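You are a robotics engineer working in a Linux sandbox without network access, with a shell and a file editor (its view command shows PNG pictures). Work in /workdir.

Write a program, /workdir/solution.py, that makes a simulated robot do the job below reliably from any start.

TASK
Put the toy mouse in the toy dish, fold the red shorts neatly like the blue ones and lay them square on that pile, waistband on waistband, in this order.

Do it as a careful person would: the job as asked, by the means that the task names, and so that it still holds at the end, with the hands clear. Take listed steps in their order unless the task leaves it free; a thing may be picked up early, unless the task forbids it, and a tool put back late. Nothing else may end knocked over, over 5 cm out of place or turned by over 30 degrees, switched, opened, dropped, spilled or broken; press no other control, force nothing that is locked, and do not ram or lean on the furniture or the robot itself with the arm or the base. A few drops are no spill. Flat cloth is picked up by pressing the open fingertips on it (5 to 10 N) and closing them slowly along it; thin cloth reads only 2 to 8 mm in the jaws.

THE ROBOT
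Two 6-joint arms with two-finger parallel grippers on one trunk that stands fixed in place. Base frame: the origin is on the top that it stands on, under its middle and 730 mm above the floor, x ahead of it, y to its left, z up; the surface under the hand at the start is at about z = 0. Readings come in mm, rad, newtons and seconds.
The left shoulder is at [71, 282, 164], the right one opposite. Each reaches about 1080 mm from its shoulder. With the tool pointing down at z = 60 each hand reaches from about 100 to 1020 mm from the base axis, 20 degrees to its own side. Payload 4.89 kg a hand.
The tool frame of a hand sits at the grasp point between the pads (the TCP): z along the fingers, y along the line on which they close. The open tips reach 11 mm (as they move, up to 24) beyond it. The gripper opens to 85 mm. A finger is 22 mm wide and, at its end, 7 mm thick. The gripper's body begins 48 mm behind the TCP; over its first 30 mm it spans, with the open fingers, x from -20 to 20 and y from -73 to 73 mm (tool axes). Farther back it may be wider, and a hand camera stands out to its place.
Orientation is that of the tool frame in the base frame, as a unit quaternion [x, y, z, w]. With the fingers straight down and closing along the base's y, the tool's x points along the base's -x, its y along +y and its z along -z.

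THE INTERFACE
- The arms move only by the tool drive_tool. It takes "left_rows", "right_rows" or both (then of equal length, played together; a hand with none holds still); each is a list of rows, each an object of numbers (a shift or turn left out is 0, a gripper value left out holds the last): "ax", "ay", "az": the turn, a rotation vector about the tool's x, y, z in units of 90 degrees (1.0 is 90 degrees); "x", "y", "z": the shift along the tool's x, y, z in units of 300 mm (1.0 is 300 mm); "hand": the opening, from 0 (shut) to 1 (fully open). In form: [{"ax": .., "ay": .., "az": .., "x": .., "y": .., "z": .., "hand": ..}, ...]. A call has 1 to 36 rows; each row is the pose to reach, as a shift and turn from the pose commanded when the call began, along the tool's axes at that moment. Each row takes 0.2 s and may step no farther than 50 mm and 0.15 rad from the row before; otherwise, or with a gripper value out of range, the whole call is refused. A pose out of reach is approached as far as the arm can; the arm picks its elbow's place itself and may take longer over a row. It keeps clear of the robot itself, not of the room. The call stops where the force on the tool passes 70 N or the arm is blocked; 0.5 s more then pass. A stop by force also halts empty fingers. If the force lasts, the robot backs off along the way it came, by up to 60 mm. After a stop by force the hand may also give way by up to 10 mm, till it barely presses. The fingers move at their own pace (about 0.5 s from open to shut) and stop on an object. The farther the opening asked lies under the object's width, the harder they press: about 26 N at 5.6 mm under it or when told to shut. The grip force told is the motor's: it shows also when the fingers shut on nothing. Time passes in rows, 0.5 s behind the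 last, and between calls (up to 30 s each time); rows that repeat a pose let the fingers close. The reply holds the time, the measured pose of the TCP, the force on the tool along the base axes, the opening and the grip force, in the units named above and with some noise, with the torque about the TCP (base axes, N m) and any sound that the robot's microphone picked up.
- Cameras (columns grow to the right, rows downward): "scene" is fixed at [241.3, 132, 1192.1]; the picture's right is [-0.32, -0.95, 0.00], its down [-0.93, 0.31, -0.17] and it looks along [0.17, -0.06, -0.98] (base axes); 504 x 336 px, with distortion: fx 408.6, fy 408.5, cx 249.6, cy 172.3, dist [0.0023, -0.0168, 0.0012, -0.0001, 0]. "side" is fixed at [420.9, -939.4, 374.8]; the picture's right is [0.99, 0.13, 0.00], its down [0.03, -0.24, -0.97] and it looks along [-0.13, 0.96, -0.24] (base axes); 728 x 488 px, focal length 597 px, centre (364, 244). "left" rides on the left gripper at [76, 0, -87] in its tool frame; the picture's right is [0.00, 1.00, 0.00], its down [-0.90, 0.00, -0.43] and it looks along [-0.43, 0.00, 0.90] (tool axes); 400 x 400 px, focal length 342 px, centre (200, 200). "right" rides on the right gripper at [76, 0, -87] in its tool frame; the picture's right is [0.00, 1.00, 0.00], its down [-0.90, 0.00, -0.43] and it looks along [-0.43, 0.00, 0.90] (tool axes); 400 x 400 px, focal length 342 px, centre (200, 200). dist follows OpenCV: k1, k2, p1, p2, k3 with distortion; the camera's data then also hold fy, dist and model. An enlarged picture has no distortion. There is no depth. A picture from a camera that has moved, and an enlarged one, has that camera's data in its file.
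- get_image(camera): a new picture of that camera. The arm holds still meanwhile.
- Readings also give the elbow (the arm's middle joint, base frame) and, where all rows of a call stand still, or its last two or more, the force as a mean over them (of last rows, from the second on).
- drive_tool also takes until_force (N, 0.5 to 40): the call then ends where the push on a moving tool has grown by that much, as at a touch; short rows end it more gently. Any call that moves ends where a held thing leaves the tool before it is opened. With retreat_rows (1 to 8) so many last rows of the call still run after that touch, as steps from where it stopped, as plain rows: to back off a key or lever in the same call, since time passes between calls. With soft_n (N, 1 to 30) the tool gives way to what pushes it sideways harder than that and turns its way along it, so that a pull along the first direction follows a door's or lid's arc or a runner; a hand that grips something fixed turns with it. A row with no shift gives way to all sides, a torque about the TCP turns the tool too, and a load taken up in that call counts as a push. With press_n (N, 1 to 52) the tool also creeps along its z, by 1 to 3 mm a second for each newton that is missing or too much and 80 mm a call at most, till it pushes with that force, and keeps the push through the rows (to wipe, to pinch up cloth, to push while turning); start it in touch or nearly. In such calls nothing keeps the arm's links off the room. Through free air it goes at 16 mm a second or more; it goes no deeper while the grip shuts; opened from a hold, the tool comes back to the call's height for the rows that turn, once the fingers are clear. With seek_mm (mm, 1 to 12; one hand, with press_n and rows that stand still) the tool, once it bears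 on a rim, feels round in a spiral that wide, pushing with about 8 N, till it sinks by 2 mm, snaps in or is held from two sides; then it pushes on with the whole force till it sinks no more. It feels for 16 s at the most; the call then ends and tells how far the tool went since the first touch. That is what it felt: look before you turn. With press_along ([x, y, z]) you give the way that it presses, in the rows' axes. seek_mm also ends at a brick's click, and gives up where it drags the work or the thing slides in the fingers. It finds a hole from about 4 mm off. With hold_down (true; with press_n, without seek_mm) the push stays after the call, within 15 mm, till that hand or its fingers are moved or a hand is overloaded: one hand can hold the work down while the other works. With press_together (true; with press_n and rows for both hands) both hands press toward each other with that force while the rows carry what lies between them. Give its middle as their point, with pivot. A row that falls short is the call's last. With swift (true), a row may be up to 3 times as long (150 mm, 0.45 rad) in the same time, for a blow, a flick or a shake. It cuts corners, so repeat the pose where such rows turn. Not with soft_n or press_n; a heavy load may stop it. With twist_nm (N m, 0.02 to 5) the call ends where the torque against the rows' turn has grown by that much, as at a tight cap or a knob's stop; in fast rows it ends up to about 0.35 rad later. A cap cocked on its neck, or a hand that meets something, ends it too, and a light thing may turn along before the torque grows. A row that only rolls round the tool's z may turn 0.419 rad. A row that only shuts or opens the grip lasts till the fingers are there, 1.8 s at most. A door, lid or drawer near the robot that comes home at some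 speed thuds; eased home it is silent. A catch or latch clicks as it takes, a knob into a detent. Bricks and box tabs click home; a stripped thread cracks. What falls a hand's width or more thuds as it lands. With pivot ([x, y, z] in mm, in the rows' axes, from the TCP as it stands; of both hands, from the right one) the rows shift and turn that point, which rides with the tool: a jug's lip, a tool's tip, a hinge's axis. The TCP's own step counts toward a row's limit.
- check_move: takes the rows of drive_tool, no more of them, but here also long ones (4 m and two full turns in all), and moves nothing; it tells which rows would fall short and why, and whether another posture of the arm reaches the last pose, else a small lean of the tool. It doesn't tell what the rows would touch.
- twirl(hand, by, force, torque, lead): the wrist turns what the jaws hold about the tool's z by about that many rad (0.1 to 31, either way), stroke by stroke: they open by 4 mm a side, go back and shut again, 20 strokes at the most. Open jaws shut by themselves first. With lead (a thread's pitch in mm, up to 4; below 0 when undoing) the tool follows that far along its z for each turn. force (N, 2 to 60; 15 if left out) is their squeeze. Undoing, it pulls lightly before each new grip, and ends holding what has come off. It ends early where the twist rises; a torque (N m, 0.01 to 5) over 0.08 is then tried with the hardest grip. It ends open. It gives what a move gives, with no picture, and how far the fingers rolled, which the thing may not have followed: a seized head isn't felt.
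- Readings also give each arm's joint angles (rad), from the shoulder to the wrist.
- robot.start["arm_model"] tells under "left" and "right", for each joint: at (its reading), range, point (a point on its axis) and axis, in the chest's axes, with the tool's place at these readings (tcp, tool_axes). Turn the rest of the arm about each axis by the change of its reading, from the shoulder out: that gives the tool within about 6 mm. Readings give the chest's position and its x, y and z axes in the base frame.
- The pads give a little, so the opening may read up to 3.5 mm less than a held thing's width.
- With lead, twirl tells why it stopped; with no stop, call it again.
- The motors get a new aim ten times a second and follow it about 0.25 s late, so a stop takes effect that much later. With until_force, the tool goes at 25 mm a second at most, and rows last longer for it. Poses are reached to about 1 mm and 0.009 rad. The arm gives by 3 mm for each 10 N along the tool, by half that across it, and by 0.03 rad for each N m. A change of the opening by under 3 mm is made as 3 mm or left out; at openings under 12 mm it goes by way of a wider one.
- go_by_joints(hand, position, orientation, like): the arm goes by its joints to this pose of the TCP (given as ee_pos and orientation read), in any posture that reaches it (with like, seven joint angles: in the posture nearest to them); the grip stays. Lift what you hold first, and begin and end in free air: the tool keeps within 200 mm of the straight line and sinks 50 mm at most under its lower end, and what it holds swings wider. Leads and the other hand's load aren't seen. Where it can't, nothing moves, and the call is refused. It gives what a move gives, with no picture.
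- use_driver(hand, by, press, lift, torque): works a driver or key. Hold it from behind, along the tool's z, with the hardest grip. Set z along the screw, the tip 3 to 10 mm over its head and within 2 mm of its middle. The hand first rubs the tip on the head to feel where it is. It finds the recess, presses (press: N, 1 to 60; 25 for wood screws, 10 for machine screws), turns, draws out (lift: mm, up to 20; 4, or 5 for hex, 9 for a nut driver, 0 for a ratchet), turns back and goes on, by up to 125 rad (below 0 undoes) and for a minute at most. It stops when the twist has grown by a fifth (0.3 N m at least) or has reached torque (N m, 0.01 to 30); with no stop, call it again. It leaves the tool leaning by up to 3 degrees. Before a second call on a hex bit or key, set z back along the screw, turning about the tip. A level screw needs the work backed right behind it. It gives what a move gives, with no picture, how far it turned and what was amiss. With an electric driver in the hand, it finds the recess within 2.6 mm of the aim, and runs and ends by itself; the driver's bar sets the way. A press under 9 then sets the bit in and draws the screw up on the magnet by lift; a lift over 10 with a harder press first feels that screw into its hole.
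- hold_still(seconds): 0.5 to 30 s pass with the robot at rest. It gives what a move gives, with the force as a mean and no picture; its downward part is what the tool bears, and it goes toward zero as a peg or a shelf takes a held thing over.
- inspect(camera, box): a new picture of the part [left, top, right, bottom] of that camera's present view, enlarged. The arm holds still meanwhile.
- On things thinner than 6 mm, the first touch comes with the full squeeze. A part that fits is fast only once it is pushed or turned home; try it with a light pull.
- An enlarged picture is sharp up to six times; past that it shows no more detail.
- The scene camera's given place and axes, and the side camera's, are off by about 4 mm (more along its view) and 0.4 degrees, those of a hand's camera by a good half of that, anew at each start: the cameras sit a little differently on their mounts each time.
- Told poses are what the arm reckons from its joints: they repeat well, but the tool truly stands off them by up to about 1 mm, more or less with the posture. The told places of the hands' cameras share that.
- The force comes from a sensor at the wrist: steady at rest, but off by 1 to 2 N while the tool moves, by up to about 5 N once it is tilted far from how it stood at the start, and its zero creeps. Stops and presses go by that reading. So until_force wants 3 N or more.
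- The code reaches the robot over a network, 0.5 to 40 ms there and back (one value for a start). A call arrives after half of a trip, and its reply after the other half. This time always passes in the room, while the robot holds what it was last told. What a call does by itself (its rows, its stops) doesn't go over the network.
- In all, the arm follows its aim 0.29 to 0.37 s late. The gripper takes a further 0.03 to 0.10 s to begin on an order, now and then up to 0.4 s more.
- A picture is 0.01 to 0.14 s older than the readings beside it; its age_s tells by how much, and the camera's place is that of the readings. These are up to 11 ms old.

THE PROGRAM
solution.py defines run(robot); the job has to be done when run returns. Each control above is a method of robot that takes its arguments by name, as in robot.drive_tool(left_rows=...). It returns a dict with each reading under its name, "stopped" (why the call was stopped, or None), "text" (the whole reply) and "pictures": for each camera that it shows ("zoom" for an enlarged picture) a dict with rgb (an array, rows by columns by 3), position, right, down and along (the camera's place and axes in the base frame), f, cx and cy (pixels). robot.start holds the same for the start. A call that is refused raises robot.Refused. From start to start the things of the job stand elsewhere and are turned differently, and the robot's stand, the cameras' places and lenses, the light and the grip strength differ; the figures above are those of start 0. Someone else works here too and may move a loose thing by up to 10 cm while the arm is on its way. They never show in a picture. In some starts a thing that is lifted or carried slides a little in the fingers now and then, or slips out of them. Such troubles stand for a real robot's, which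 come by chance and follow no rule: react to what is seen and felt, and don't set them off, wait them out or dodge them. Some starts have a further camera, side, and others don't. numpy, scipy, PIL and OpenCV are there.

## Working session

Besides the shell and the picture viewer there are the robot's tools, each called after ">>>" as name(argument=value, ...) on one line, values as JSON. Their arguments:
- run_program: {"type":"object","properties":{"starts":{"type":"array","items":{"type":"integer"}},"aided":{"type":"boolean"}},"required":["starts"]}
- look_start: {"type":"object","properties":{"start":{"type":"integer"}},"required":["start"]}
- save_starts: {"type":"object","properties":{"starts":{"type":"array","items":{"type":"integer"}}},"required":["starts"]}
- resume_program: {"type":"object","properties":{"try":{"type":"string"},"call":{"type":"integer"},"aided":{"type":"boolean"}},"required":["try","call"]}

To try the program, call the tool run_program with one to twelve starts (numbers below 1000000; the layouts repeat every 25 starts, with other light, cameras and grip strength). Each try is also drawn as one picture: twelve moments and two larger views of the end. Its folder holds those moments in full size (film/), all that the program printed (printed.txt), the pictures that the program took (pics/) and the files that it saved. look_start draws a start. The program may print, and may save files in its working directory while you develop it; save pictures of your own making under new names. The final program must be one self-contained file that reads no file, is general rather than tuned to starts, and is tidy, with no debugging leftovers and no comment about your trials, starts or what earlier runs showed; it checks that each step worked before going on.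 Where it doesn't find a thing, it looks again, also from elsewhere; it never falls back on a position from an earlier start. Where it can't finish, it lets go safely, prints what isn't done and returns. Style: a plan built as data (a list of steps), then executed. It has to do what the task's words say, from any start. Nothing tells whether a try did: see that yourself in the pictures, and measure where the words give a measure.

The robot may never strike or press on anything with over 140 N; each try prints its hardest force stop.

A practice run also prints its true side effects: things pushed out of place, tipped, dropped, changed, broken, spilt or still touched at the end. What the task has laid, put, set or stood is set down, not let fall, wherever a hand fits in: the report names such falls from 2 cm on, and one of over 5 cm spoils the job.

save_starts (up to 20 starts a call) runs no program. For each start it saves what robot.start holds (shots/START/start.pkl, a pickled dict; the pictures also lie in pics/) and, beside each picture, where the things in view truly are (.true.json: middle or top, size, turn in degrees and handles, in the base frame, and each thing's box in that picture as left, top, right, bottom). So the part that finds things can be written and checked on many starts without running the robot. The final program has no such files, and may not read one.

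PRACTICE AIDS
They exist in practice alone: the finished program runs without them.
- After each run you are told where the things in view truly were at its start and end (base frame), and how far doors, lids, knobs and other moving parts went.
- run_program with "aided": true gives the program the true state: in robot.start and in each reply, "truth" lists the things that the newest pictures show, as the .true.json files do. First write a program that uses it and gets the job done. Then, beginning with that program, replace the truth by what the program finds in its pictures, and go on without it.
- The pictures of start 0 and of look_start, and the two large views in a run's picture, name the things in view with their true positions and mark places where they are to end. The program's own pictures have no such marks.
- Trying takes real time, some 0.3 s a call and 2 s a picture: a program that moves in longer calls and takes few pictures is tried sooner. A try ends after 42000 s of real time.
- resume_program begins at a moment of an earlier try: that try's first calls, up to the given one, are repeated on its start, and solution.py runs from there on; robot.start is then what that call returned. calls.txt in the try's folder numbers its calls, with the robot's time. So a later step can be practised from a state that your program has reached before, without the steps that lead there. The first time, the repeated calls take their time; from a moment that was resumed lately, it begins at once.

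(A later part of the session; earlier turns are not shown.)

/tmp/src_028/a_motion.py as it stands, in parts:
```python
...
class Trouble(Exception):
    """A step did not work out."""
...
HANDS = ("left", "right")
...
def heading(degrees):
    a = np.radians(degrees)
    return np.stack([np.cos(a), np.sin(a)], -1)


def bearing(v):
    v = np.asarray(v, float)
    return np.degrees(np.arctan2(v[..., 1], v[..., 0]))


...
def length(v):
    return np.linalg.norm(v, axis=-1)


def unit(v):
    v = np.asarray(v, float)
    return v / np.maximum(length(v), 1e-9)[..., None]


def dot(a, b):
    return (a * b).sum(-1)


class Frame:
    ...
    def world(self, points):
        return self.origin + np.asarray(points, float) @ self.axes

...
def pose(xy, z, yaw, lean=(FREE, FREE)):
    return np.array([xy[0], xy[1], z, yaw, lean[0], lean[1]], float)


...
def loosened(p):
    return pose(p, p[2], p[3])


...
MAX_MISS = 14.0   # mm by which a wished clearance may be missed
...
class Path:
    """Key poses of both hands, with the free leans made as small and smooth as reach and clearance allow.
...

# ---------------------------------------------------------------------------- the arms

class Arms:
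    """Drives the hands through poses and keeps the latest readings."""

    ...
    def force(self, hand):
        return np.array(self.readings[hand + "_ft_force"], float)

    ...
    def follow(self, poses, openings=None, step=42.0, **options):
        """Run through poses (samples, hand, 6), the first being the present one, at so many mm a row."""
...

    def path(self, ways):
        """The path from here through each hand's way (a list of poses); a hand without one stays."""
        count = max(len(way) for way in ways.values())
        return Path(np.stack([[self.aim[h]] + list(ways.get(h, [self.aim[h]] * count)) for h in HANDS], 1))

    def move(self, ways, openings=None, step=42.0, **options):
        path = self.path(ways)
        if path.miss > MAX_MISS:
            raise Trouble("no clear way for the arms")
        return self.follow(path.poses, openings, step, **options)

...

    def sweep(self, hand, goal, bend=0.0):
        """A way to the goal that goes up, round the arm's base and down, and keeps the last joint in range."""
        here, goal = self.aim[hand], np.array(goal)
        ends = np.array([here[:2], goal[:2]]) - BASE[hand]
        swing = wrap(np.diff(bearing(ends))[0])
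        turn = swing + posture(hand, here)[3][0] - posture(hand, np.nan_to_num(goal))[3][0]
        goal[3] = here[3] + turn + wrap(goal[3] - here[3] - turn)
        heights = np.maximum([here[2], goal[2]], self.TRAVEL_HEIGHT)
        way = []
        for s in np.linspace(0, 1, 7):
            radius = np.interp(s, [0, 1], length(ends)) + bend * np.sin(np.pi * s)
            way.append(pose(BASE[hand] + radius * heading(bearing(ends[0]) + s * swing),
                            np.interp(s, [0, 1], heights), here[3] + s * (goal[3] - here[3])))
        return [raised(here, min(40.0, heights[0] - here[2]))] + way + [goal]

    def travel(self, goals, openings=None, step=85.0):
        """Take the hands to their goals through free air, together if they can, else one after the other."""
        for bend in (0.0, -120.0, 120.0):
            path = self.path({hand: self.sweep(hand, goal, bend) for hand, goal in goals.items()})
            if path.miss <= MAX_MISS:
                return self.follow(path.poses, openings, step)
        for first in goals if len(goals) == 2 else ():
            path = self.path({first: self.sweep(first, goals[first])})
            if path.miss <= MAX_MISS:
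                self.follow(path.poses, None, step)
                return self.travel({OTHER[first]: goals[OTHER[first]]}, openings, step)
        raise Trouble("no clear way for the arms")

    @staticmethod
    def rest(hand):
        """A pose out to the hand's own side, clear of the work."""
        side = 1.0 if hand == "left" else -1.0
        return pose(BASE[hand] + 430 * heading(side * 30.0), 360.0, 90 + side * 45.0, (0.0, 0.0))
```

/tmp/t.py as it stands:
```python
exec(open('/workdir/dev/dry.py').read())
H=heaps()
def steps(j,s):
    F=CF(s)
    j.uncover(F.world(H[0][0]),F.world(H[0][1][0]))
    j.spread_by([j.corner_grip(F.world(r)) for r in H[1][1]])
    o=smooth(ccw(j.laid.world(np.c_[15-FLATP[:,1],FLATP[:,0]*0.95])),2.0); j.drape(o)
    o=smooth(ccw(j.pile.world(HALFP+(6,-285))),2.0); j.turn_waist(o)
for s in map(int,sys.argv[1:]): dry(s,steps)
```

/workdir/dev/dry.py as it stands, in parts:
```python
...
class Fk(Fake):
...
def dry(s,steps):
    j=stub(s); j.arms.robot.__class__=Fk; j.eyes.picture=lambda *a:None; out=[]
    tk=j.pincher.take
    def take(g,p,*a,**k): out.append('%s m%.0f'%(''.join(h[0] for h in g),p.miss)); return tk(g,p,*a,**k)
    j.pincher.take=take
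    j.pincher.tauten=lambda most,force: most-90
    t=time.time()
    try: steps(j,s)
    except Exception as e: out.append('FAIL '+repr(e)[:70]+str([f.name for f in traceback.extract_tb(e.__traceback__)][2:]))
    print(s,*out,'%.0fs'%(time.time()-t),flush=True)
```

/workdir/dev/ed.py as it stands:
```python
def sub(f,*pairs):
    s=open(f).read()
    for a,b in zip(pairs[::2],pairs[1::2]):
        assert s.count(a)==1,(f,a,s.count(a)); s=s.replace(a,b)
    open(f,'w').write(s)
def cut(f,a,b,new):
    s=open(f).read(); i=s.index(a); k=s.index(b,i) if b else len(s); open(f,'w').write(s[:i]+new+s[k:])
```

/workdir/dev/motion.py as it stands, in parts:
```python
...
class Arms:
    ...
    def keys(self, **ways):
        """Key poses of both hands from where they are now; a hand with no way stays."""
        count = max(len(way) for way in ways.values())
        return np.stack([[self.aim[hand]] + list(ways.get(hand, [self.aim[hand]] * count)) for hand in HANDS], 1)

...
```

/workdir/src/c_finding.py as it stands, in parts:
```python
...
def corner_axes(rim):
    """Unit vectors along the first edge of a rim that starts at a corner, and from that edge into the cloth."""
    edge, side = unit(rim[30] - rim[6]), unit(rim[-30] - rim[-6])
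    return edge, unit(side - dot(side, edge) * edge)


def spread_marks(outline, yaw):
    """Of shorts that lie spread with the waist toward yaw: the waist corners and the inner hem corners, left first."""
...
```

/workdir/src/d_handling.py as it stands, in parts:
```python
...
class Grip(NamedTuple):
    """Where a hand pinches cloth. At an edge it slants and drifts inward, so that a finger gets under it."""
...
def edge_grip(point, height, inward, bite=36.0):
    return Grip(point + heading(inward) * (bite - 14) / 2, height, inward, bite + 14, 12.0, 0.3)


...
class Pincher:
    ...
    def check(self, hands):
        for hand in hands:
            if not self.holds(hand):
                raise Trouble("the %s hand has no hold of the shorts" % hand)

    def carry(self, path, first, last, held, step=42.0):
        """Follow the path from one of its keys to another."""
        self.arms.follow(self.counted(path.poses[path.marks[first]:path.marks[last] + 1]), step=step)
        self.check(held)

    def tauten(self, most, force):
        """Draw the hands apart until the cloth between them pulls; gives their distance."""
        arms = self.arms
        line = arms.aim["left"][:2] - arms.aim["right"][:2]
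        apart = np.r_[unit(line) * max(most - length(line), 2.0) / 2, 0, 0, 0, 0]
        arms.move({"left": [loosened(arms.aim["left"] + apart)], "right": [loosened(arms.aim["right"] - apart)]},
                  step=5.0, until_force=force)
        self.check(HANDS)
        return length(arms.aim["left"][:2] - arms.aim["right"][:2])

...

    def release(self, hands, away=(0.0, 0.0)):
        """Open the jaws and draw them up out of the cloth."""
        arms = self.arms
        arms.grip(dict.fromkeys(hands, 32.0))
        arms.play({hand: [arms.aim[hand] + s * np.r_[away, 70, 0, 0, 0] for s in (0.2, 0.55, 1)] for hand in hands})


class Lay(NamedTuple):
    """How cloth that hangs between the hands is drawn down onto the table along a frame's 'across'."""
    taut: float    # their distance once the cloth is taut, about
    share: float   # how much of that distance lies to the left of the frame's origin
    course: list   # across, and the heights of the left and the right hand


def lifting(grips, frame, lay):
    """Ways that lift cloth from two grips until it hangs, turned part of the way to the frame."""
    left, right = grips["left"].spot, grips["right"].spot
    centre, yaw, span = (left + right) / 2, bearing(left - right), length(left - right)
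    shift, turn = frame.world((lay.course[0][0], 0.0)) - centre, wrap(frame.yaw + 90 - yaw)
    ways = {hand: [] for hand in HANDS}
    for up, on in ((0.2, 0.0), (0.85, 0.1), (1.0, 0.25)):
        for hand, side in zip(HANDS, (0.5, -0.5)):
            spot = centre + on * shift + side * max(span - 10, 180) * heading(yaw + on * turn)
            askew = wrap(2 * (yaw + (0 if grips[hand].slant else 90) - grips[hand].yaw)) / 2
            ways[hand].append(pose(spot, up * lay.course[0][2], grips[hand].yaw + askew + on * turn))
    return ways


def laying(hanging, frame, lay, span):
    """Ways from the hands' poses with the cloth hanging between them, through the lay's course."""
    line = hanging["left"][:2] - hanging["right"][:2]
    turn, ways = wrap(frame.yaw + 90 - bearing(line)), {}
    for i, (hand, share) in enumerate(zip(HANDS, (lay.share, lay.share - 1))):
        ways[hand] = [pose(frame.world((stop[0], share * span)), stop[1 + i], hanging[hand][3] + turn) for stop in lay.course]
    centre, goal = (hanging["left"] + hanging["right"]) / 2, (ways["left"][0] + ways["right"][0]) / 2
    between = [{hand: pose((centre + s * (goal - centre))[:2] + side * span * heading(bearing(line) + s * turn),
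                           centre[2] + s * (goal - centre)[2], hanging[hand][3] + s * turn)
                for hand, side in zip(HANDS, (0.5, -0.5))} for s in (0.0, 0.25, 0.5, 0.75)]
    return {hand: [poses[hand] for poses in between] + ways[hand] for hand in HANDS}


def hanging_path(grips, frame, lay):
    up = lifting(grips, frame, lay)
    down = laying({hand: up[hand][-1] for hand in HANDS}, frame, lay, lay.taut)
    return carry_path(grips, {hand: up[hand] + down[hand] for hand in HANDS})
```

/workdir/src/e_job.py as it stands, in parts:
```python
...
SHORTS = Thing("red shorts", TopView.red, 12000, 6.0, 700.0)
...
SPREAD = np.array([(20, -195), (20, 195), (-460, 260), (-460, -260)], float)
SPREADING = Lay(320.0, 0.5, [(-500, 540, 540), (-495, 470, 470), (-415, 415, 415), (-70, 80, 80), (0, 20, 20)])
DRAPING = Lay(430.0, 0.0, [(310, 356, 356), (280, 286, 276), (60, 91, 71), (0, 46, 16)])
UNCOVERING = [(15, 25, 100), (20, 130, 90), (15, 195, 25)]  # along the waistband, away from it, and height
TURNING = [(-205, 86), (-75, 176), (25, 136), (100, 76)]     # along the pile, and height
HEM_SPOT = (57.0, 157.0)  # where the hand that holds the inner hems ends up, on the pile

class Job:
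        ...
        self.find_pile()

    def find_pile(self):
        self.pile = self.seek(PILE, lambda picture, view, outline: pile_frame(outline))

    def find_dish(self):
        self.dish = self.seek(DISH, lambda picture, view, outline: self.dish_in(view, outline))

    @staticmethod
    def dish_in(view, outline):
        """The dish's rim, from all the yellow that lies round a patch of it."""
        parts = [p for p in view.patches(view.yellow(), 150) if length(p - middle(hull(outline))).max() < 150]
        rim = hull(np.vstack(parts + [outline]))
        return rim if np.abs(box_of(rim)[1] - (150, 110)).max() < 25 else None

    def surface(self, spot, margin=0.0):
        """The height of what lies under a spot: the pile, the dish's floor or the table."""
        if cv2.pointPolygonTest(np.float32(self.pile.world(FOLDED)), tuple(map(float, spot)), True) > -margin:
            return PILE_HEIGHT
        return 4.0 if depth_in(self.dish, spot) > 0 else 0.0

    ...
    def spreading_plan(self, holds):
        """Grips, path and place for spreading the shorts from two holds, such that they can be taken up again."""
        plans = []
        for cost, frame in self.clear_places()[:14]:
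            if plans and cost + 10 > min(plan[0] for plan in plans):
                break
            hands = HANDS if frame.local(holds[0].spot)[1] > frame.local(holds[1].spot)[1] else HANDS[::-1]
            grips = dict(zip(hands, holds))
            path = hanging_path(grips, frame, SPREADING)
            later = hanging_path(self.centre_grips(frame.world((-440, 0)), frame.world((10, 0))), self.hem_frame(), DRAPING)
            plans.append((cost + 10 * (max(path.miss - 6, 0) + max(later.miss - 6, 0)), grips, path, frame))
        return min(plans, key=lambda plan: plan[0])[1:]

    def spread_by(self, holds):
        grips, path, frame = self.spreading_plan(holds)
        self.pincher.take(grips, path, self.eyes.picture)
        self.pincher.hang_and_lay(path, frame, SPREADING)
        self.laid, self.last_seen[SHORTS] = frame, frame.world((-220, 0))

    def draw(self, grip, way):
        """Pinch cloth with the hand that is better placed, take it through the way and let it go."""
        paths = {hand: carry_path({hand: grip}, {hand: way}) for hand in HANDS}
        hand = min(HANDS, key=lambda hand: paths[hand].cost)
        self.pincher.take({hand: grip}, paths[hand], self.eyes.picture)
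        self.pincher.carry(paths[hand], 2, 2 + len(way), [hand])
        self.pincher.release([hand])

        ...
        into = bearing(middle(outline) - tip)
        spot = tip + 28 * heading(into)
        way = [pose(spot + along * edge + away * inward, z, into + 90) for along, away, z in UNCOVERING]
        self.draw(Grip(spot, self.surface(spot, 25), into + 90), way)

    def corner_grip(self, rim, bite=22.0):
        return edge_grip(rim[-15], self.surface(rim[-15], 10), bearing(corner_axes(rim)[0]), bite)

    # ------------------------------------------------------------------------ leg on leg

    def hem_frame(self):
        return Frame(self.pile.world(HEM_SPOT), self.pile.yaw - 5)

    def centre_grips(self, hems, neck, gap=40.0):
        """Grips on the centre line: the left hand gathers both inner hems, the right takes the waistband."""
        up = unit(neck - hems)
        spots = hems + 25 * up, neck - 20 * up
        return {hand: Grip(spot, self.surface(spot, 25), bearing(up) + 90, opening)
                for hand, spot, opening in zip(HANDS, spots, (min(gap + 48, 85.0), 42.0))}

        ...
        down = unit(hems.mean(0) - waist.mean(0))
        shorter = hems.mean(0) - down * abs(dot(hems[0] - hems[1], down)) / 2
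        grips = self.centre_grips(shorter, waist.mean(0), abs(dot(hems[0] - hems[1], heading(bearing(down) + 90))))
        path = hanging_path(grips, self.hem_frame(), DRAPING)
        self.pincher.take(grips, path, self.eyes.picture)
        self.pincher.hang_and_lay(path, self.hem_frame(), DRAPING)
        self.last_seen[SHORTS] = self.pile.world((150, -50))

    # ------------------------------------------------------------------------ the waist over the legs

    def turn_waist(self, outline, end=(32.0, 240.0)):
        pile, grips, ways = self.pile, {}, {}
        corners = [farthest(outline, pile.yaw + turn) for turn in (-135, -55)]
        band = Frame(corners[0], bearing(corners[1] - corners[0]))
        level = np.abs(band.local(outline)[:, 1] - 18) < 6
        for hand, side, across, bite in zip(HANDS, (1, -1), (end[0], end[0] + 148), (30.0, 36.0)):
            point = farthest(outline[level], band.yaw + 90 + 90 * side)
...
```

View /workdir/v/a.png

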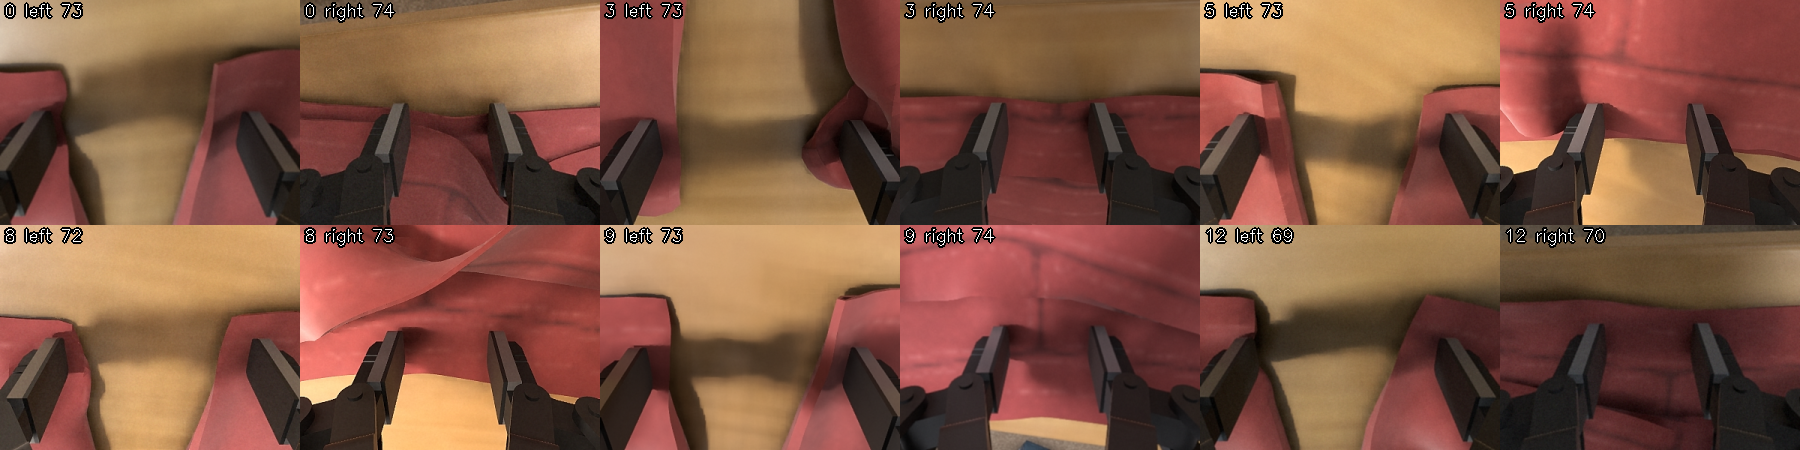

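```bash
cd /workdir && python3 - <<'E'
exec(open('/workdir/dev/ed.py').read())
D='/workdir/src/d_handling.py'; J='/workdir/src/e_job.py'; M='/workdir/src/a_motion.py'
cut(D,'    def tauten(self','    def release','''    def tauten(self, lay):
        """Draw the hands apart, step by step, until the cloth between them pulls; gives their distance."""
        arms = self.arms
        line = arms.aim["left"][:2] - arms.aim["right"][:2]
        span, apart = length(line), np.r_[unit(line) / 2, 0, 0, 0, 0]

        def pull():
            return dot(arms.force("right") - arms.force("left"), apart[:3])

        def widen(by, **options):
            arms.move({"left": [loosened(arms.aim["left"] + by * apart)], "right": [loosened(arms.aim["right"] - by * apart)]},
                      **options)
            return length(arms.aim["left"][:2] - arms.aim["right"][:2])

        slack = pull()
        if span < lay.taut - 45:
            span = widen(lay.taut - 35 - span, until_force=7.0)
        while pull() - slack < lay.pull and span < lay.taut + 60:
            span = widen(5.0 if pull() - slack > lay.pull / 2 else 11.0)
            self.check(HANDS)
        return span

    def hang_and_lay(self, path, frame, lay, surface):
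        """With both hands holding: lift the cloth, draw it taut, lay it down and let go."""
        self.carry(path, 2, 5, HANDS)
        self.arms.move(laying(self.arms.aim, frame, lay, self.tauten(lay), surface))
        self.check(HANDS)
        self.release(HANDS)

''')
sub(D,'''    share: float   #''','''    pull: float    # the force that tells so
    share: float   #''',
'def laying(hanging, frame, lay, span):','def laying(hanging, frame, lay, span, surface):',
'''        ways[hand] = [pose(frame.world((stop[0], share * span)), stop[1 + i], hanging[hand][3] + turn) for stop in lay.course]
''','''        floor = surface(frame.world((0.0, share * span)), 20.0)
        ways[hand] = [pose(frame.world((across, share * span)), max(z, floor + (z + 3 * lay.course[-1][1]) / 4),
                           hanging[hand][3] + turn) for across, z in lay.course]
''','    course: list   # across, and the heights of the left and the right hand','    course: list   # across, and height',
'up * lay.course[0][2]','up * lay.course[0][1]',
'def hanging_path(grips, frame, lay):','def hanging_path(grips, frame, lay, surface):','frame, lay, lay.taut)','frame, lay, lay.taut, surface)')
sub(J,'SPREADING = Lay(320.0, 0.5, [(-500, 540, 540), (-495, 470, 470), (-415, 415, 415), (-70, 80, 80), (0, 20, 20)])','SPREADING = Lay(335.0, 3.5, 0.5, [(-500, 540), (-495, 470), (-415, 415), (-80, 80), (-30, 35), (0, 16)])',
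'DRAPING = Lay(430.0, 0.0, [(310, 356, 356), (280, 286, 276), (60, 91, 71), (0, 46, 16)])','DRAPING = Lay(425.0, 2.0, 0.0, [(310, 356), (280, 281), (60, 78), (0, 15)])',
'path = hanging_path(grips, frame, SPREADING)','path = hanging_path(grips, frame, SPREADING, self.surface)',
'''later = hanging_path(self.centre_grips(frame.world((-440, 0)), frame.world((10, 0))), self.hem_frame(), DRAPING)''','''later = self.draping_plan(frame.world((-440, 0)), frame.world((10, 0)))[1]''',
'hang_and_lay(path, frame, SPREADING)','hang_and_lay(path, frame, SPREADING, self.surface)')
cut(J,'    def corner_grip(self','    # ------------------------------------------------------------------------ leg on leg','''    def corner_grip(self, rim):
        edge, inward = corner_axes(rim)
        spot = rim[0] + 13 * edge + 17 * inward
        return Grip(spot, self.surface(spot, 25), bearing(inward))

''')
cut(J,'    def centre_grips(self','    # ------------------------------------------------------------------------ the waist over','''    def close_legs(self, outline):
        """Draw one leg's inner hem up to the other's, so that one hand can gather both."""
        waist, hems = spread_marks(outline, self.laid.yaw)
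        up = unit(waist.mean(0) - hems.mean(0))
        moved = int(dot(hems[1] - hems[0], up) > 0)
        outward = bearing(up) + (90 if moved == 0 else -90)
        point = hems[moved] + 22 * up
        grip = edge_grip(point, self.surface(point, 10), outward, 28.0)
        goal = grip.spot + hems[1 - moved] - hems[moved] + LEG_GAP * heading(outward)
        self.draw(grip, [pose(goal, self.surface(goal, 20) + z, outward) for z in (25, 8)])

    def draping_plan(self, hems, neck, gap=20.0):
        """Grips on the centre line and their path: the left hand gathers both inner hems, the right takes the waistband."""
        up = unit(neck - hems)
        grips = {hand: Grip(spot, self.surface(spot, 25), bearing(up) + 90, opening)
                 for hand, spot, opening in zip(HANDS, (hems + 25 * up, neck - 22 * up), (min(gap + 52, 85.0), NECK_OPENING))}
        return grips, hanging_path(grips, self.hem_frame(), DRAPING, self.surface)

    def drape(self, outline):
        waist, hems = spread_marks(outline, self.laid.yaw)
        down = unit(hems.mean(0) - waist.mean(0))
        shorter = hems.mean(0) - down * abs(dot(hems[0] - hems[1], down)) / 2
        band = outline[np.abs((outline - waist.mean(0)) @ heading(bearing(down) + 90)) < 25]
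        neck = waist.mean(0) + down * np.median((band[(band - waist.mean(0)) @ down < 120] - waist.mean(0)) @ down)
        grips, path = self.draping_plan(shorter, neck, abs(dot(hems[0] - hems[1], heading(bearing(down) + 90))))
        self.pincher.take(grips, path, self.eyes.picture)
        self.pincher.hang_and_lay(path, self.hem_frame(), DRAPING, self.surface)
        self.last_seen[SHORTS] = self.pile.world((150, -50))

''')
sub(J,'HEM_SPOT = ','LEG_GAP = 15.0\nNECK_OPENING = 54.0\nHEM_SPOT = ')
cut(M,'    def travel(self','    @staticmethod\n    def rest','''    def travel(self, goals, openings=None, step=85.0):
        """Take the hands to their goals through free air: together if they can, else in turn or by way of their rests."""
        apart = [{hand: goals[hand]} for hand in goals]
        rests = [{hand: self.rest(hand)} for hand in HANDS]
        routes = [[goals], apart, apart[::-1], [rests[0], goals], [rests[1], goals], rests + apart, rests[::-1] + apart[::-1]]
        for route, bend in itertools.product(routes, (0.0, -120.0, 120.0)):
            here, paths = dict(self.aim), []
            for leg in route:
                paths.append(path_from(here, {hand: self.sweep(hand, here[hand], goal, bend) for hand, goal in leg.items()}))
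                here = dict(zip(HANDS, paths[-1].keys[-1]))
                if paths[-1].miss > MAX_MISS:
                    break
            else:
                return self.follow(np.concatenate([paths[0].poses] + [path.poses[1:] for path in paths[1:]]), openings, step)
        raise Trouble("no clear way for the arms")

''')
cut(M,'    def path(self, ways):','    def move(self','')
sub(M,'path = self.path(ways)','path = path_from(self.aim, ways)',
'    def sweep(self, hand, goal, bend=0.0):','    def sweep(self, hand, here, goal, bend):','here, goal = self.aim[hand], np.array(goal)','goal = np.array(goal)',
'''

# ---------------------------------------------------------------------------- the arms
''','''

def path_from(here, ways):
    """The path from the hands' poses through each one's way (a list of poses); a hand without one stays."""
    count = max(len(way) for way in ways.values())
    return Path(np.stack([[here[hand]] + list(ways.get(hand, [here[hand]] * count)) for hand in HANDS], 1))


# ---------------------------------------------------------------------------- the arms
''')
E
sed -i 's/j.pincher.tauten=lambda most,force: most-90/j.pincher.tauten=lambda lay: lay.taut/' dev/dry.py; sed -i 's/; j.drape(o)/; j.close_legs(o); j.drape(o)/' /tmp/t.py
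(OMP_NUM_THREADS=1 python3 /tmp/t.py $(seq 0 12) > /tmp/o1 & OMP_NUM_THREADS=1 python3 /tmp/t.py $(seq 13 24) > /tmp/o2; wait); cat /tmp/o1 /tmp/o2 | tr '\n' ';'
```

```text
0 l m0 lr m2 l m0 lr m1 lr m1 2s;1 l m0 lr m5 l m0 lr m1 lr m1 5s;2 l m0 lr m5 l m0 lr m0 lr m0 2s;3 l m0 lr m5 l m0 lr m1 lr m2 3s;4 l m0 lr m1 l m0 lr m0 lr m0 1s;5 l m0 lr m6 l m0 lr m1 lr m1 FAIL Trouble('no clear way for the arms')['turn_waist', 'take', 'take', 'travel'] 3s;6 l m0 lr m2 l m0 lr m1 lr m1 2s;7 l m0 lr m2 l m0 lr m1 lr m1 3s;8 l m0 lr m1 l m0 lr m0 lr m1 2s;9 l m0 lr m1 l m0 lr m0 lr m1 2s;10 l m0 lr m1 l m0 lr m0 lr m1 1s;11 l m0 lr m2 l m0 lr m1 lr m1 2s;12 l m0 lr m2 l m0 lr m1 lr m1 3s;13 l m0 lr m1 l m0 lr m2 lr m1 1s;14 l m0 lr m2 l m0 lr m1 lr m6 2s;15 l m0 lr m2 l m0 lr m0 lr m3 1s;16 l m0 lr m3 l m0 lr m0 lr m0 2s;17 l m0 lr m2 l m0 lr m1 lr m2 2s;18 l m0 lr m1 l m0 lr m0 lr m1 1s;19 l m0 lr m1 l m0 lr m1 lr m1 2s;20 l m0 lr m6 l m0 lr m0 lr m4 3s;21 l m0 lr m28 FAIL Trouble('the arms cannot make that move with the shorts')['spread_by', 'take', 'take'] 10s;22 l m0 lr m1 r m0 lr m0 lr m1 2s;23 l m0 lr m1 l m0 lr m1 lr m1 2s;24 l m0 lr m1 r m0 lr m0 lr m0 2s;
```

```bash
cd /workdir && ls . src dev && wc -l src/* && cat src/a_motion.py
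```

```text
.:
dev
pics
runs
shots
solution.py
src
start0
v

dev:
all.py
cal.py
dry.py
ed.py
fake.py
geo.py
kin.py
lay.py
lay2.py
lg.sh
lib.py
mont.py
motion.py
pinches.py
rect.py
rh.sh
rs.sh
show.py
views.py
x.sh
xl.py
xl2.py

src:
a_motion.py
b_eyes.py
c_finding.py
d_handling.py
e_job.py
  358 src/a_motion.py
  163 src/b_eyes.py
  153 src/c_finding.py
  176 src/d_handling.py
  341 src/e_job.py
 1191 total
"""Put the toy mouse in its dish, then fold the red shorts onto the pile of blue ones.

The shorts are spread by their waistband, lifted by their centre line so that they hang leg on
leg, drawn across the pile until the legs lie on it, and the waist is then turned over onto them.
"""
import itertools
from typing import Callable, NamedTuple

import cv2
import numpy as np
from scipy.ndimage import gaussian_filter1d, minimum_filter1d
from scipy.optimize import minimize
from scipy.spatial import cKDTree
from scipy.spatial.transform import Rotation


class Trouble(Exception):
    """A step did not work out."""


# ---------------------------------------------------------------------------- geometry
# A hand's pose is [x, y, z, yaw, lean_x, lean_y] in mm and degrees: the place of the shut
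# fingertips, the line on which the fingers close, and how they lean out of the vertical.

HANDS = ("left", "right")
OTHER = {"left": "right", "right": "left"}
BASE = {"left": np.array([60.0, 420.0]), "right": np.array([60.0, -420.0])}
UP = np.array([0.0, 0.0, 1.0])
TIP = 24.0      # the shut fingertips beyond the tool's point
FREE = np.nan   # a lean that is left to the planner


def heading(degrees):
    a = np.radians(degrees)
    return np.stack([np.cos(a), np.sin(a)], -1)


def bearing(v):
    v = np.asarray(v, float)
    return np.degrees(np.arctan2(v[..., 1], v[..., 0]))


def wrap(degrees):
    return (degrees + 180.0) % 360.0 - 180.0


def length(v):
    return np.linalg.norm(v, axis=-1)


def unit(v):
    v = np.asarray(v, float)
    return v / np.maximum(length(v), 1e-9)[..., None]


def dot(a, b):
    return (a * b).sum(-1)


class Frame:
    """Flat axes on the table: 'across' points along yaw, 'along' a quarter turn to its left."""

    def __init__(self, origin, yaw):
        self.origin, self.yaw = np.array(origin, float), float(yaw)
        self.axes = heading(np.array([yaw, yaw + 90.0]))

    def world(self, points):
        return self.origin + np.asarray(points, float) @ self.axes

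    def local(self, points):
        return (np.asarray(points, float) - self.origin) @ self.axes.T


def pose(xy, z, yaw, lean=(FREE, FREE)):
    return np.array([xy[0], xy[1], z, yaw, lean[0], lean[1]], float)


def raised(p, by):
    return p + np.array([0, 0, by, 0, 0, 0.0])


def loosened(p):
    return pose(p, p[2], p[3])


def tool_axes(poses):
    """Rotation matrices of an array of poses."""
    poses = np.atleast_2d(poses)
    c, s = heading(poses[:, 3]).T
    o = np.zeros(len(poses))
    upright = np.stack([np.stack([-s, c, o], 1), np.stack([c, s, o], 1), np.stack([o, o, o - 1], 1)], 2)
    lean = np.radians(np.stack([poses[:, 5], -poses[:, 4], o], 1))
    return Rotation.from_rotvec(lean).as_matrix() @ upright


def pose_of(tcp, axes):
    lean = unit(axes[:2, 2]) * np.degrees(np.arccos(np.clip(-axes[2, 2], -1, 1)))
    upright = Rotation.from_rotvec(np.radians([-lean[1], lean[0], 0.0]))
    tip = tcp + TIP * axes[:, 2]
    return pose(tip, tip[2], bearing(upright.apply(axes[:, 1])), lean)


def tip_shortfall(opening):
    """How far the open fingertips stand back from the shut ones."""
    return np.interp(opening, [0, 20, 40, 60, 75, 85], [0, 0.4, 2, 5.3, 9.3, 13])


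# ---------------------------------------------------------------------------- reach and clearance

LINK_RADII = np.array([62, 60, 50, 58, 42, 42, 42, 42, 40, 12, 18, 18], float)
CAMERA_POST = np.array([[[[0.0, 0.0, 0.0], [0.0, 0.0, 1100.0]]]])
MAX_MISS = 14.0   # mm by which a wished clearance may be missed
MAX_ROLL = 166.0  # range of the last joint


def posture(hand, poses):
    """The arm's links as segments, its stretch, the wrist's distance from the base, and the last joint."""
    poses = np.atleast_2d(poses)
    axes = tool_axes(poses)
    x, y, z = axes[:, :, 0], axes[:, :, 1], axes[:, :, 2]
    tcp = poses[:, :3] - TIP * z
    side = 1.0 if hand == "left" else -1.0
    foot = np.broadcast_to(np.r_[BASE[hand], 0.0], tcp.shape)
    shoulder = foot + 164 * UP
    wrist3 = tcp - 242 * z
    radius = length((wrist3 - foot)[:, :2])
    swing = bearing(wrist3 - foot) + side * np.degrees(np.arcsin(134 / np.maximum(radius, 140)))
    ahead = np.c_[heading(swing), np.zeros(len(tcp))]
    inward = side * np.cross(ahead, UP)
    last_link = side * unit(np.cross(inward, z))
    wrist2 = wrist3 - 100 * last_link
    wrist1 = wrist2 - 127 * inward
    out, high = dot(wrist1 - shoulder, ahead), (wrist1 - shoulder)[:, 2]
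    stretch = np.hypot(out, high)
    span = np.clip(stretch, 60, 816)
    pitch = np.arctan2(out, high) - np.arccos((425**2 + span**2 - 392**2) / (850 * span))
    elbow = shoulder + 425 * (np.sin(pitch)[:, None] * ahead + np.cos(pitch)[:, None] * UP)
    links = [(foot, shoulder + 20 * UP), (shoulder, shoulder + 150 * inward),
             (shoulder + 138 * inward, elbow + 138 * inward), (elbow + 150 * inward, elbow - 5 * inward),
             (elbow + 7 * inward, wrist1), (wrist1 - 15 * inward, wrist2), (wrist2 - 15 * last_link, wrist3),
             (wrist3 - 15 * z, wrist3 + 120 * z), (wrist3 + 120 * z, tcp - 60 * z), (tcp - 60 * z, tcp + 15 * z),
             (tcp - 87 * z, tcp - 87 * z + 76 * x), (tcp - 50 * z - 55 * y, tcp - 50 * z + 55 * y)]
    roll = np.degrees(np.arctan2(dot(y, last_link), -dot(x, last_link)))
    return np.moveaxis(np.array(links), 2, 0), stretch, radius, roll


def segment_gaps(first, second):
    """Distances between all pairs out of two sets of segments, for each sample."""
    a, u = first[:, :, None, 0], (first[:, :, 1] - first[:, :, 0])[:, :, None]
    c, v = second[:, None, :, 0], (second[:, :, 1] - second[:, :, 0])[:, None]
    w = a - c
    uu, uv, vv, uw, vw = dot(u, u), dot(u, v), dot(v, v), dot(u, w), dot(v, w)
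    s = np.clip((uv * vw - vv * uw) / (uu * vv - uv * uv + 1e-6), 0, 1)
    t = np.clip((uv * s + vw) / vv, 0, 1)
    s = np.clip((uv * t - uw) / uu, 0, 1)
    return length(w + s[..., None] * u - t[..., None] * v)


def misses(poses):
    """By how many mm each wish for reach and clearance is missed; poses is (samples, hand, 6)."""
    missed, arms = [], []
    for i, hand in enumerate(HANDS):
        links, stretch, radius, _ = posture(hand, poses[:, i])
        own = segment_gaps(links[:, 5:], links[:, :3]) - LINK_RADII[5:, None] - LINK_RADII[:3]
        post = segment_gaps(links[:, 2:], CAMERA_POST)[:, :, 0] - LINK_RADII[2:]
        lowest = (links[..., 2].min(2) - LINK_RADII)[:, [5, 7, 8, 10, 11]].min(1)
        missed += [stretch - 795, 215 - radius, 50 - own.min((1, 2)), 50 - post.min(1),
                   np.minimum(poses[:, i, 2], 70) + 10 - lowest, 4 * (length(poses[:, i, 4:]) - 65)]
        arms.append(links[:, 2:])
    between = segment_gaps(*arms) - LINK_RADII[2:, None] - LINK_RADII[2:]
    missed += [68 - between[:, :7, :7].min((1, 2)), 40 - between.min((1, 2))]
    return np.maximum(np.stack(missed, 1), 0)


def subdivide(keys, shift, turn):
    """Key poses (keys, hand, 6) with poses put between them, and where the keys went."""
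    change = np.nan_to_num(np.diff(keys, axis=0))
    need = np.maximum(length(change[..., :3]) / shift, length(change[..., 3:]) / turn).max(1)
    marks = np.r_[0, np.cumsum(np.maximum(np.ceil(need - 1e-6), 1))].astype(int)
    parts = [np.linspace(a, b, n, endpoint=False) for a, b, n in zip(keys, keys[1:], np.diff(marks))]
    dense = np.concatenate(parts + [keys[-1:]])
    dense[marks] = keys
    return dense, marks


class Path:
    """Key poses of both hands, with the free leans made as small and smooth as reach and clearance allow.

    slants maps the (key, hand) of each pinch to the lean wanted there along the line on which the fingers close."""

    def __init__(self, keys, slants=None):
        poses, self.marks = subdivide(np.array(keys, float), 80.0, 30.0)
        count = len(poses)
        free = np.isnan(poses[:, :, 4:])
        for i, k in itertools.product((0, 1), (4, 5)):
            known = np.flatnonzero(~free[:, i, k - 4])
            poses[:, i, k] = np.interp(np.arange(count), known, poses[known, i, k]) if len(known) else 0.0
        closing, slant = np.zeros((count, 2, 2)), np.zeros((count, 2))
        for (key, hand), value in (slants or {}).items():
            at = self.marks[key], HANDS.index(hand)
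            closing[at], slant[at] = heading(poses[at][3]), value
        upright = 0.02 + 0.6 * length(closing)[..., None]
        nudges = np.zeros((5, 1, 2, 6))
        for j in range(4):
            nudges[j + 1, 0, j // 2, 4 + j % 2] = 0.2

        def cost(values):
            lean = poses[:, :, 4:]
            lean[free] = values
            missed = (misses((poses + nudges).reshape(-1, 2, 6)) ** 2).sum(1).reshape(5, count)
            change, askew = np.diff(lean, axis=0), dot(lean, closing) - slant
            slope = ((missed[1:] - missed[0]) / 0.2).T.reshape(count, 2, 2)
            slope += 2 * upright * lean + 8 * askew[..., None] * closing
            slope[1:] += 0.5 * change
            slope[:-1] -= 0.5 * change
            total = missed[0].sum() + (upright * lean**2).sum() + 0.25 * (change**2).sum() + 4 * (askew**2).sum()
            return total, slope[free]

        values = poses[:, :, 4:][free]
        if len(values):
            values = minimize(cost, values, jac=True, method="L-BFGS-B", options={"maxfun": 70, "ftol": 1e-3}).x
        self.cost = cost(values)[0]
        self.poses, self.keys = poses, poses[self.marks]
        self.miss = misses(poses)[min(1, count - 1):].max()
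        for i, hand in enumerate(HANDS):
            roll = np.unwrap(posture(hand, poses[:, i])[3], period=360)
            self.miss = max(self.miss, 3 * (np.abs(roll).max() - MAX_ROLL))
        self.cost += 10 * self.miss**2


def path_from(here, ways):
    """The path from the hands' poses through each one's way (a list of poses); a hand without one stays."""
    count = max(len(way) for way in ways.values())
    return Path(np.stack([[here[hand]] + list(ways.get(hand, [here[hand]] * count)) for hand in HANDS], 1))


# ---------------------------------------------------------------------------- the arms

class Arms:
    """Drives the hands through poses and keeps the latest readings."""

    TRAVEL_HEIGHT = 190.0

    def __init__(self, robot):
        self.robot = robot
        self.readings = dict(robot.start)
        self.aim = {hand: self.measured(hand) for hand in HANDS}

    def note(self, reply):
        self.readings.update(reply)
        return reply

    def measured(self, hand):
        axes = Rotation.from_quat(self.readings[hand + "_orientation"]).as_matrix()
        return pose_of(np.array(self.readings[hand + "_ee_pos"], float), axes)

    def force(self, hand):
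        return np.array(self.readings[hand + "_ft_force"], float)

    def opening(self, hand):
        return self.readings[hand + "_opening"]

    def astray(self, hand):
        now, aim = self.measured(hand), self.aim[hand]
        return length(now[:3] - aim[:3]) > 16 or np.abs(tool_axes(now) - tool_axes(aim)).max() > 0.12

    def resync(self, hand):
        now = self.measured(hand)
        now[3] = self.aim[hand][3] + wrap(now[3] - self.aim[hand][3])
        self.aim[hand] = now

    def play(self, rows, openings=None, **options):
        """Run through rows of poses (hand: poses), with openings (hand: mm, one or one a row)."""
        count = len(next(iter(rows.values())))
        feeling = "press_n" in options or "until_force" in options
        for first in range(0, count, 36):
            call = {}
            for hand, poses in rows.items():
                part = np.asarray(poses)[first:first + 36]
                axes = tool_axes(self.aim[hand])[0]
                turned = axes.T @ tool_axes(part)
                shifts = (part[:, :3] - self.aim[hand][:3]) @ axes + TIP * (UP - turned[:, :, 2])
                turns = Rotation.from_matrix(turned).as_rotvec()
                call[hand + "_rows"] = [dict(zip(("x", "y", "z", "ax", "ay", "az"), map(float, values)))
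                                        for values in np.c_[shifts / 300, turns / (np.pi / 2)]]
                if hand in (openings or {}):
                    for row, width in zip(call[hand + "_rows"], np.broadcast_to(openings[hand], count)[first:]):
                        row["hand"] = float(np.clip(width / 85, 0, 1))
            reply = self.note(self.robot.drive_tool(**call, **options))
            for hand, poses in rows.items():
                self.aim[hand] = np.array(poses[min(first + 36, count) - 1])
            short = reply["stopped"] or any(self.astray(hand) for hand in rows)
            if feeling or short:
                for hand in rows:
                    self.resync(hand)
            if short and not feeling:
                raise Trouble("a move ended short (%s)" % (reply["stopped"] or "out of reach"))
            if reply["stopped"]:
                break
        return reply

    def follow(self, poses, openings=None, step=42.0, **options):
        """Run through poses (samples, hand, 6), the first being the present one, at so many mm a row."""
        poses = np.array(poses)
        poses[0] = [self.aim[hand] for hand in HANDS]
        swift = step > 45
        dense = subdivide(poses, step, 18.0 if swift else 7.0)[0][1:]
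        rows = {hand: dense[:, i] for i, hand in enumerate(HANDS)
                if np.abs(dense[:, i] - self.aim[hand]).max() > 0.01 or hand in (openings or {})}
        if swift:
            options["swift"] = True
        return self.play(rows, openings, **options) if rows else None

    def move(self, ways, openings=None, step=42.0, **options):
        path = path_from(self.aim, ways)
        if path.miss > MAX_MISS:
            raise Trouble("no clear way for the arms")
        return self.follow(path.poses, openings, step, **options)

    def grip(self, openings):
        return self.play({hand: [self.aim[hand]] for hand in openings}, openings)

    def sweep(self, hand, here, goal, bend):
        """A way to the goal that goes up, round the arm's base and down, and keeps the last joint in range."""
        goal = np.array(goal)
        ends = np.array([here[:2], goal[:2]]) - BASE[hand]
        swing = wrap(np.diff(bearing(ends))[0])
        turn = swing + posture(hand, here)[3][0] - posture(hand, np.nan_to_num(goal))[3][0]
        goal[3] = here[3] + turn + wrap(goal[3] - here[3] - turn)
        heights = np.maximum([here[2], goal[2]], self.TRAVEL_HEIGHT)
        way = []
        for s in np.linspace(0, 1, 7):
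            radius = np.interp(s, [0, 1], length(ends)) + bend * np.sin(np.pi * s)
            way.append(pose(BASE[hand] + radius * heading(bearing(ends[0]) + s * swing),
                            np.interp(s, [0, 1], heights), here[3] + s * (goal[3] - here[3])))
        return [raised(here, min(40.0, heights[0] - here[2]))] + way + [goal]

    def travel(self, goals, openings=None, step=85.0):
        """Take the hands to their goals through free air: together if they can, else in turn or by way of their rests."""
        apart = [{hand: goals[hand]} for hand in goals]
        rests = [{hand: self.rest(hand)} for hand in HANDS]
        routes = [[goals], apart, apart[::-1], [rests[0], goals], [rests[1], goals], rests + apart, rests[::-1] + apart[::-1]]
        for route, bend in itertools.product(routes, (0.0, -120.0, 120.0)):
            here, paths = dict(self.aim), []
            for leg in route:
                paths.append(path_from(here, {hand: self.sweep(hand, here[hand], goal, bend) for hand, goal in leg.items()}))
                here = dict(zip(HANDS, paths[-1].keys[-1]))
                if paths[-1].miss > MAX_MISS:
                    break
            else:
                return self.follow(np.concatenate([paths[0].poses] + [path.poses[1:] for path in paths[1:]]), openings, step)
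        raise Trouble("no clear way for the arms")

    @staticmethod
    def rest(hand):
        """A pose out to the hand's own side, clear of the work."""
        side = 1.0 if hand == "left" else -1.0
        return pose(BASE[hand] + 430 * heading(side * 30.0), 360.0, 90 + side * 45.0, (0.0, 0.0))
```

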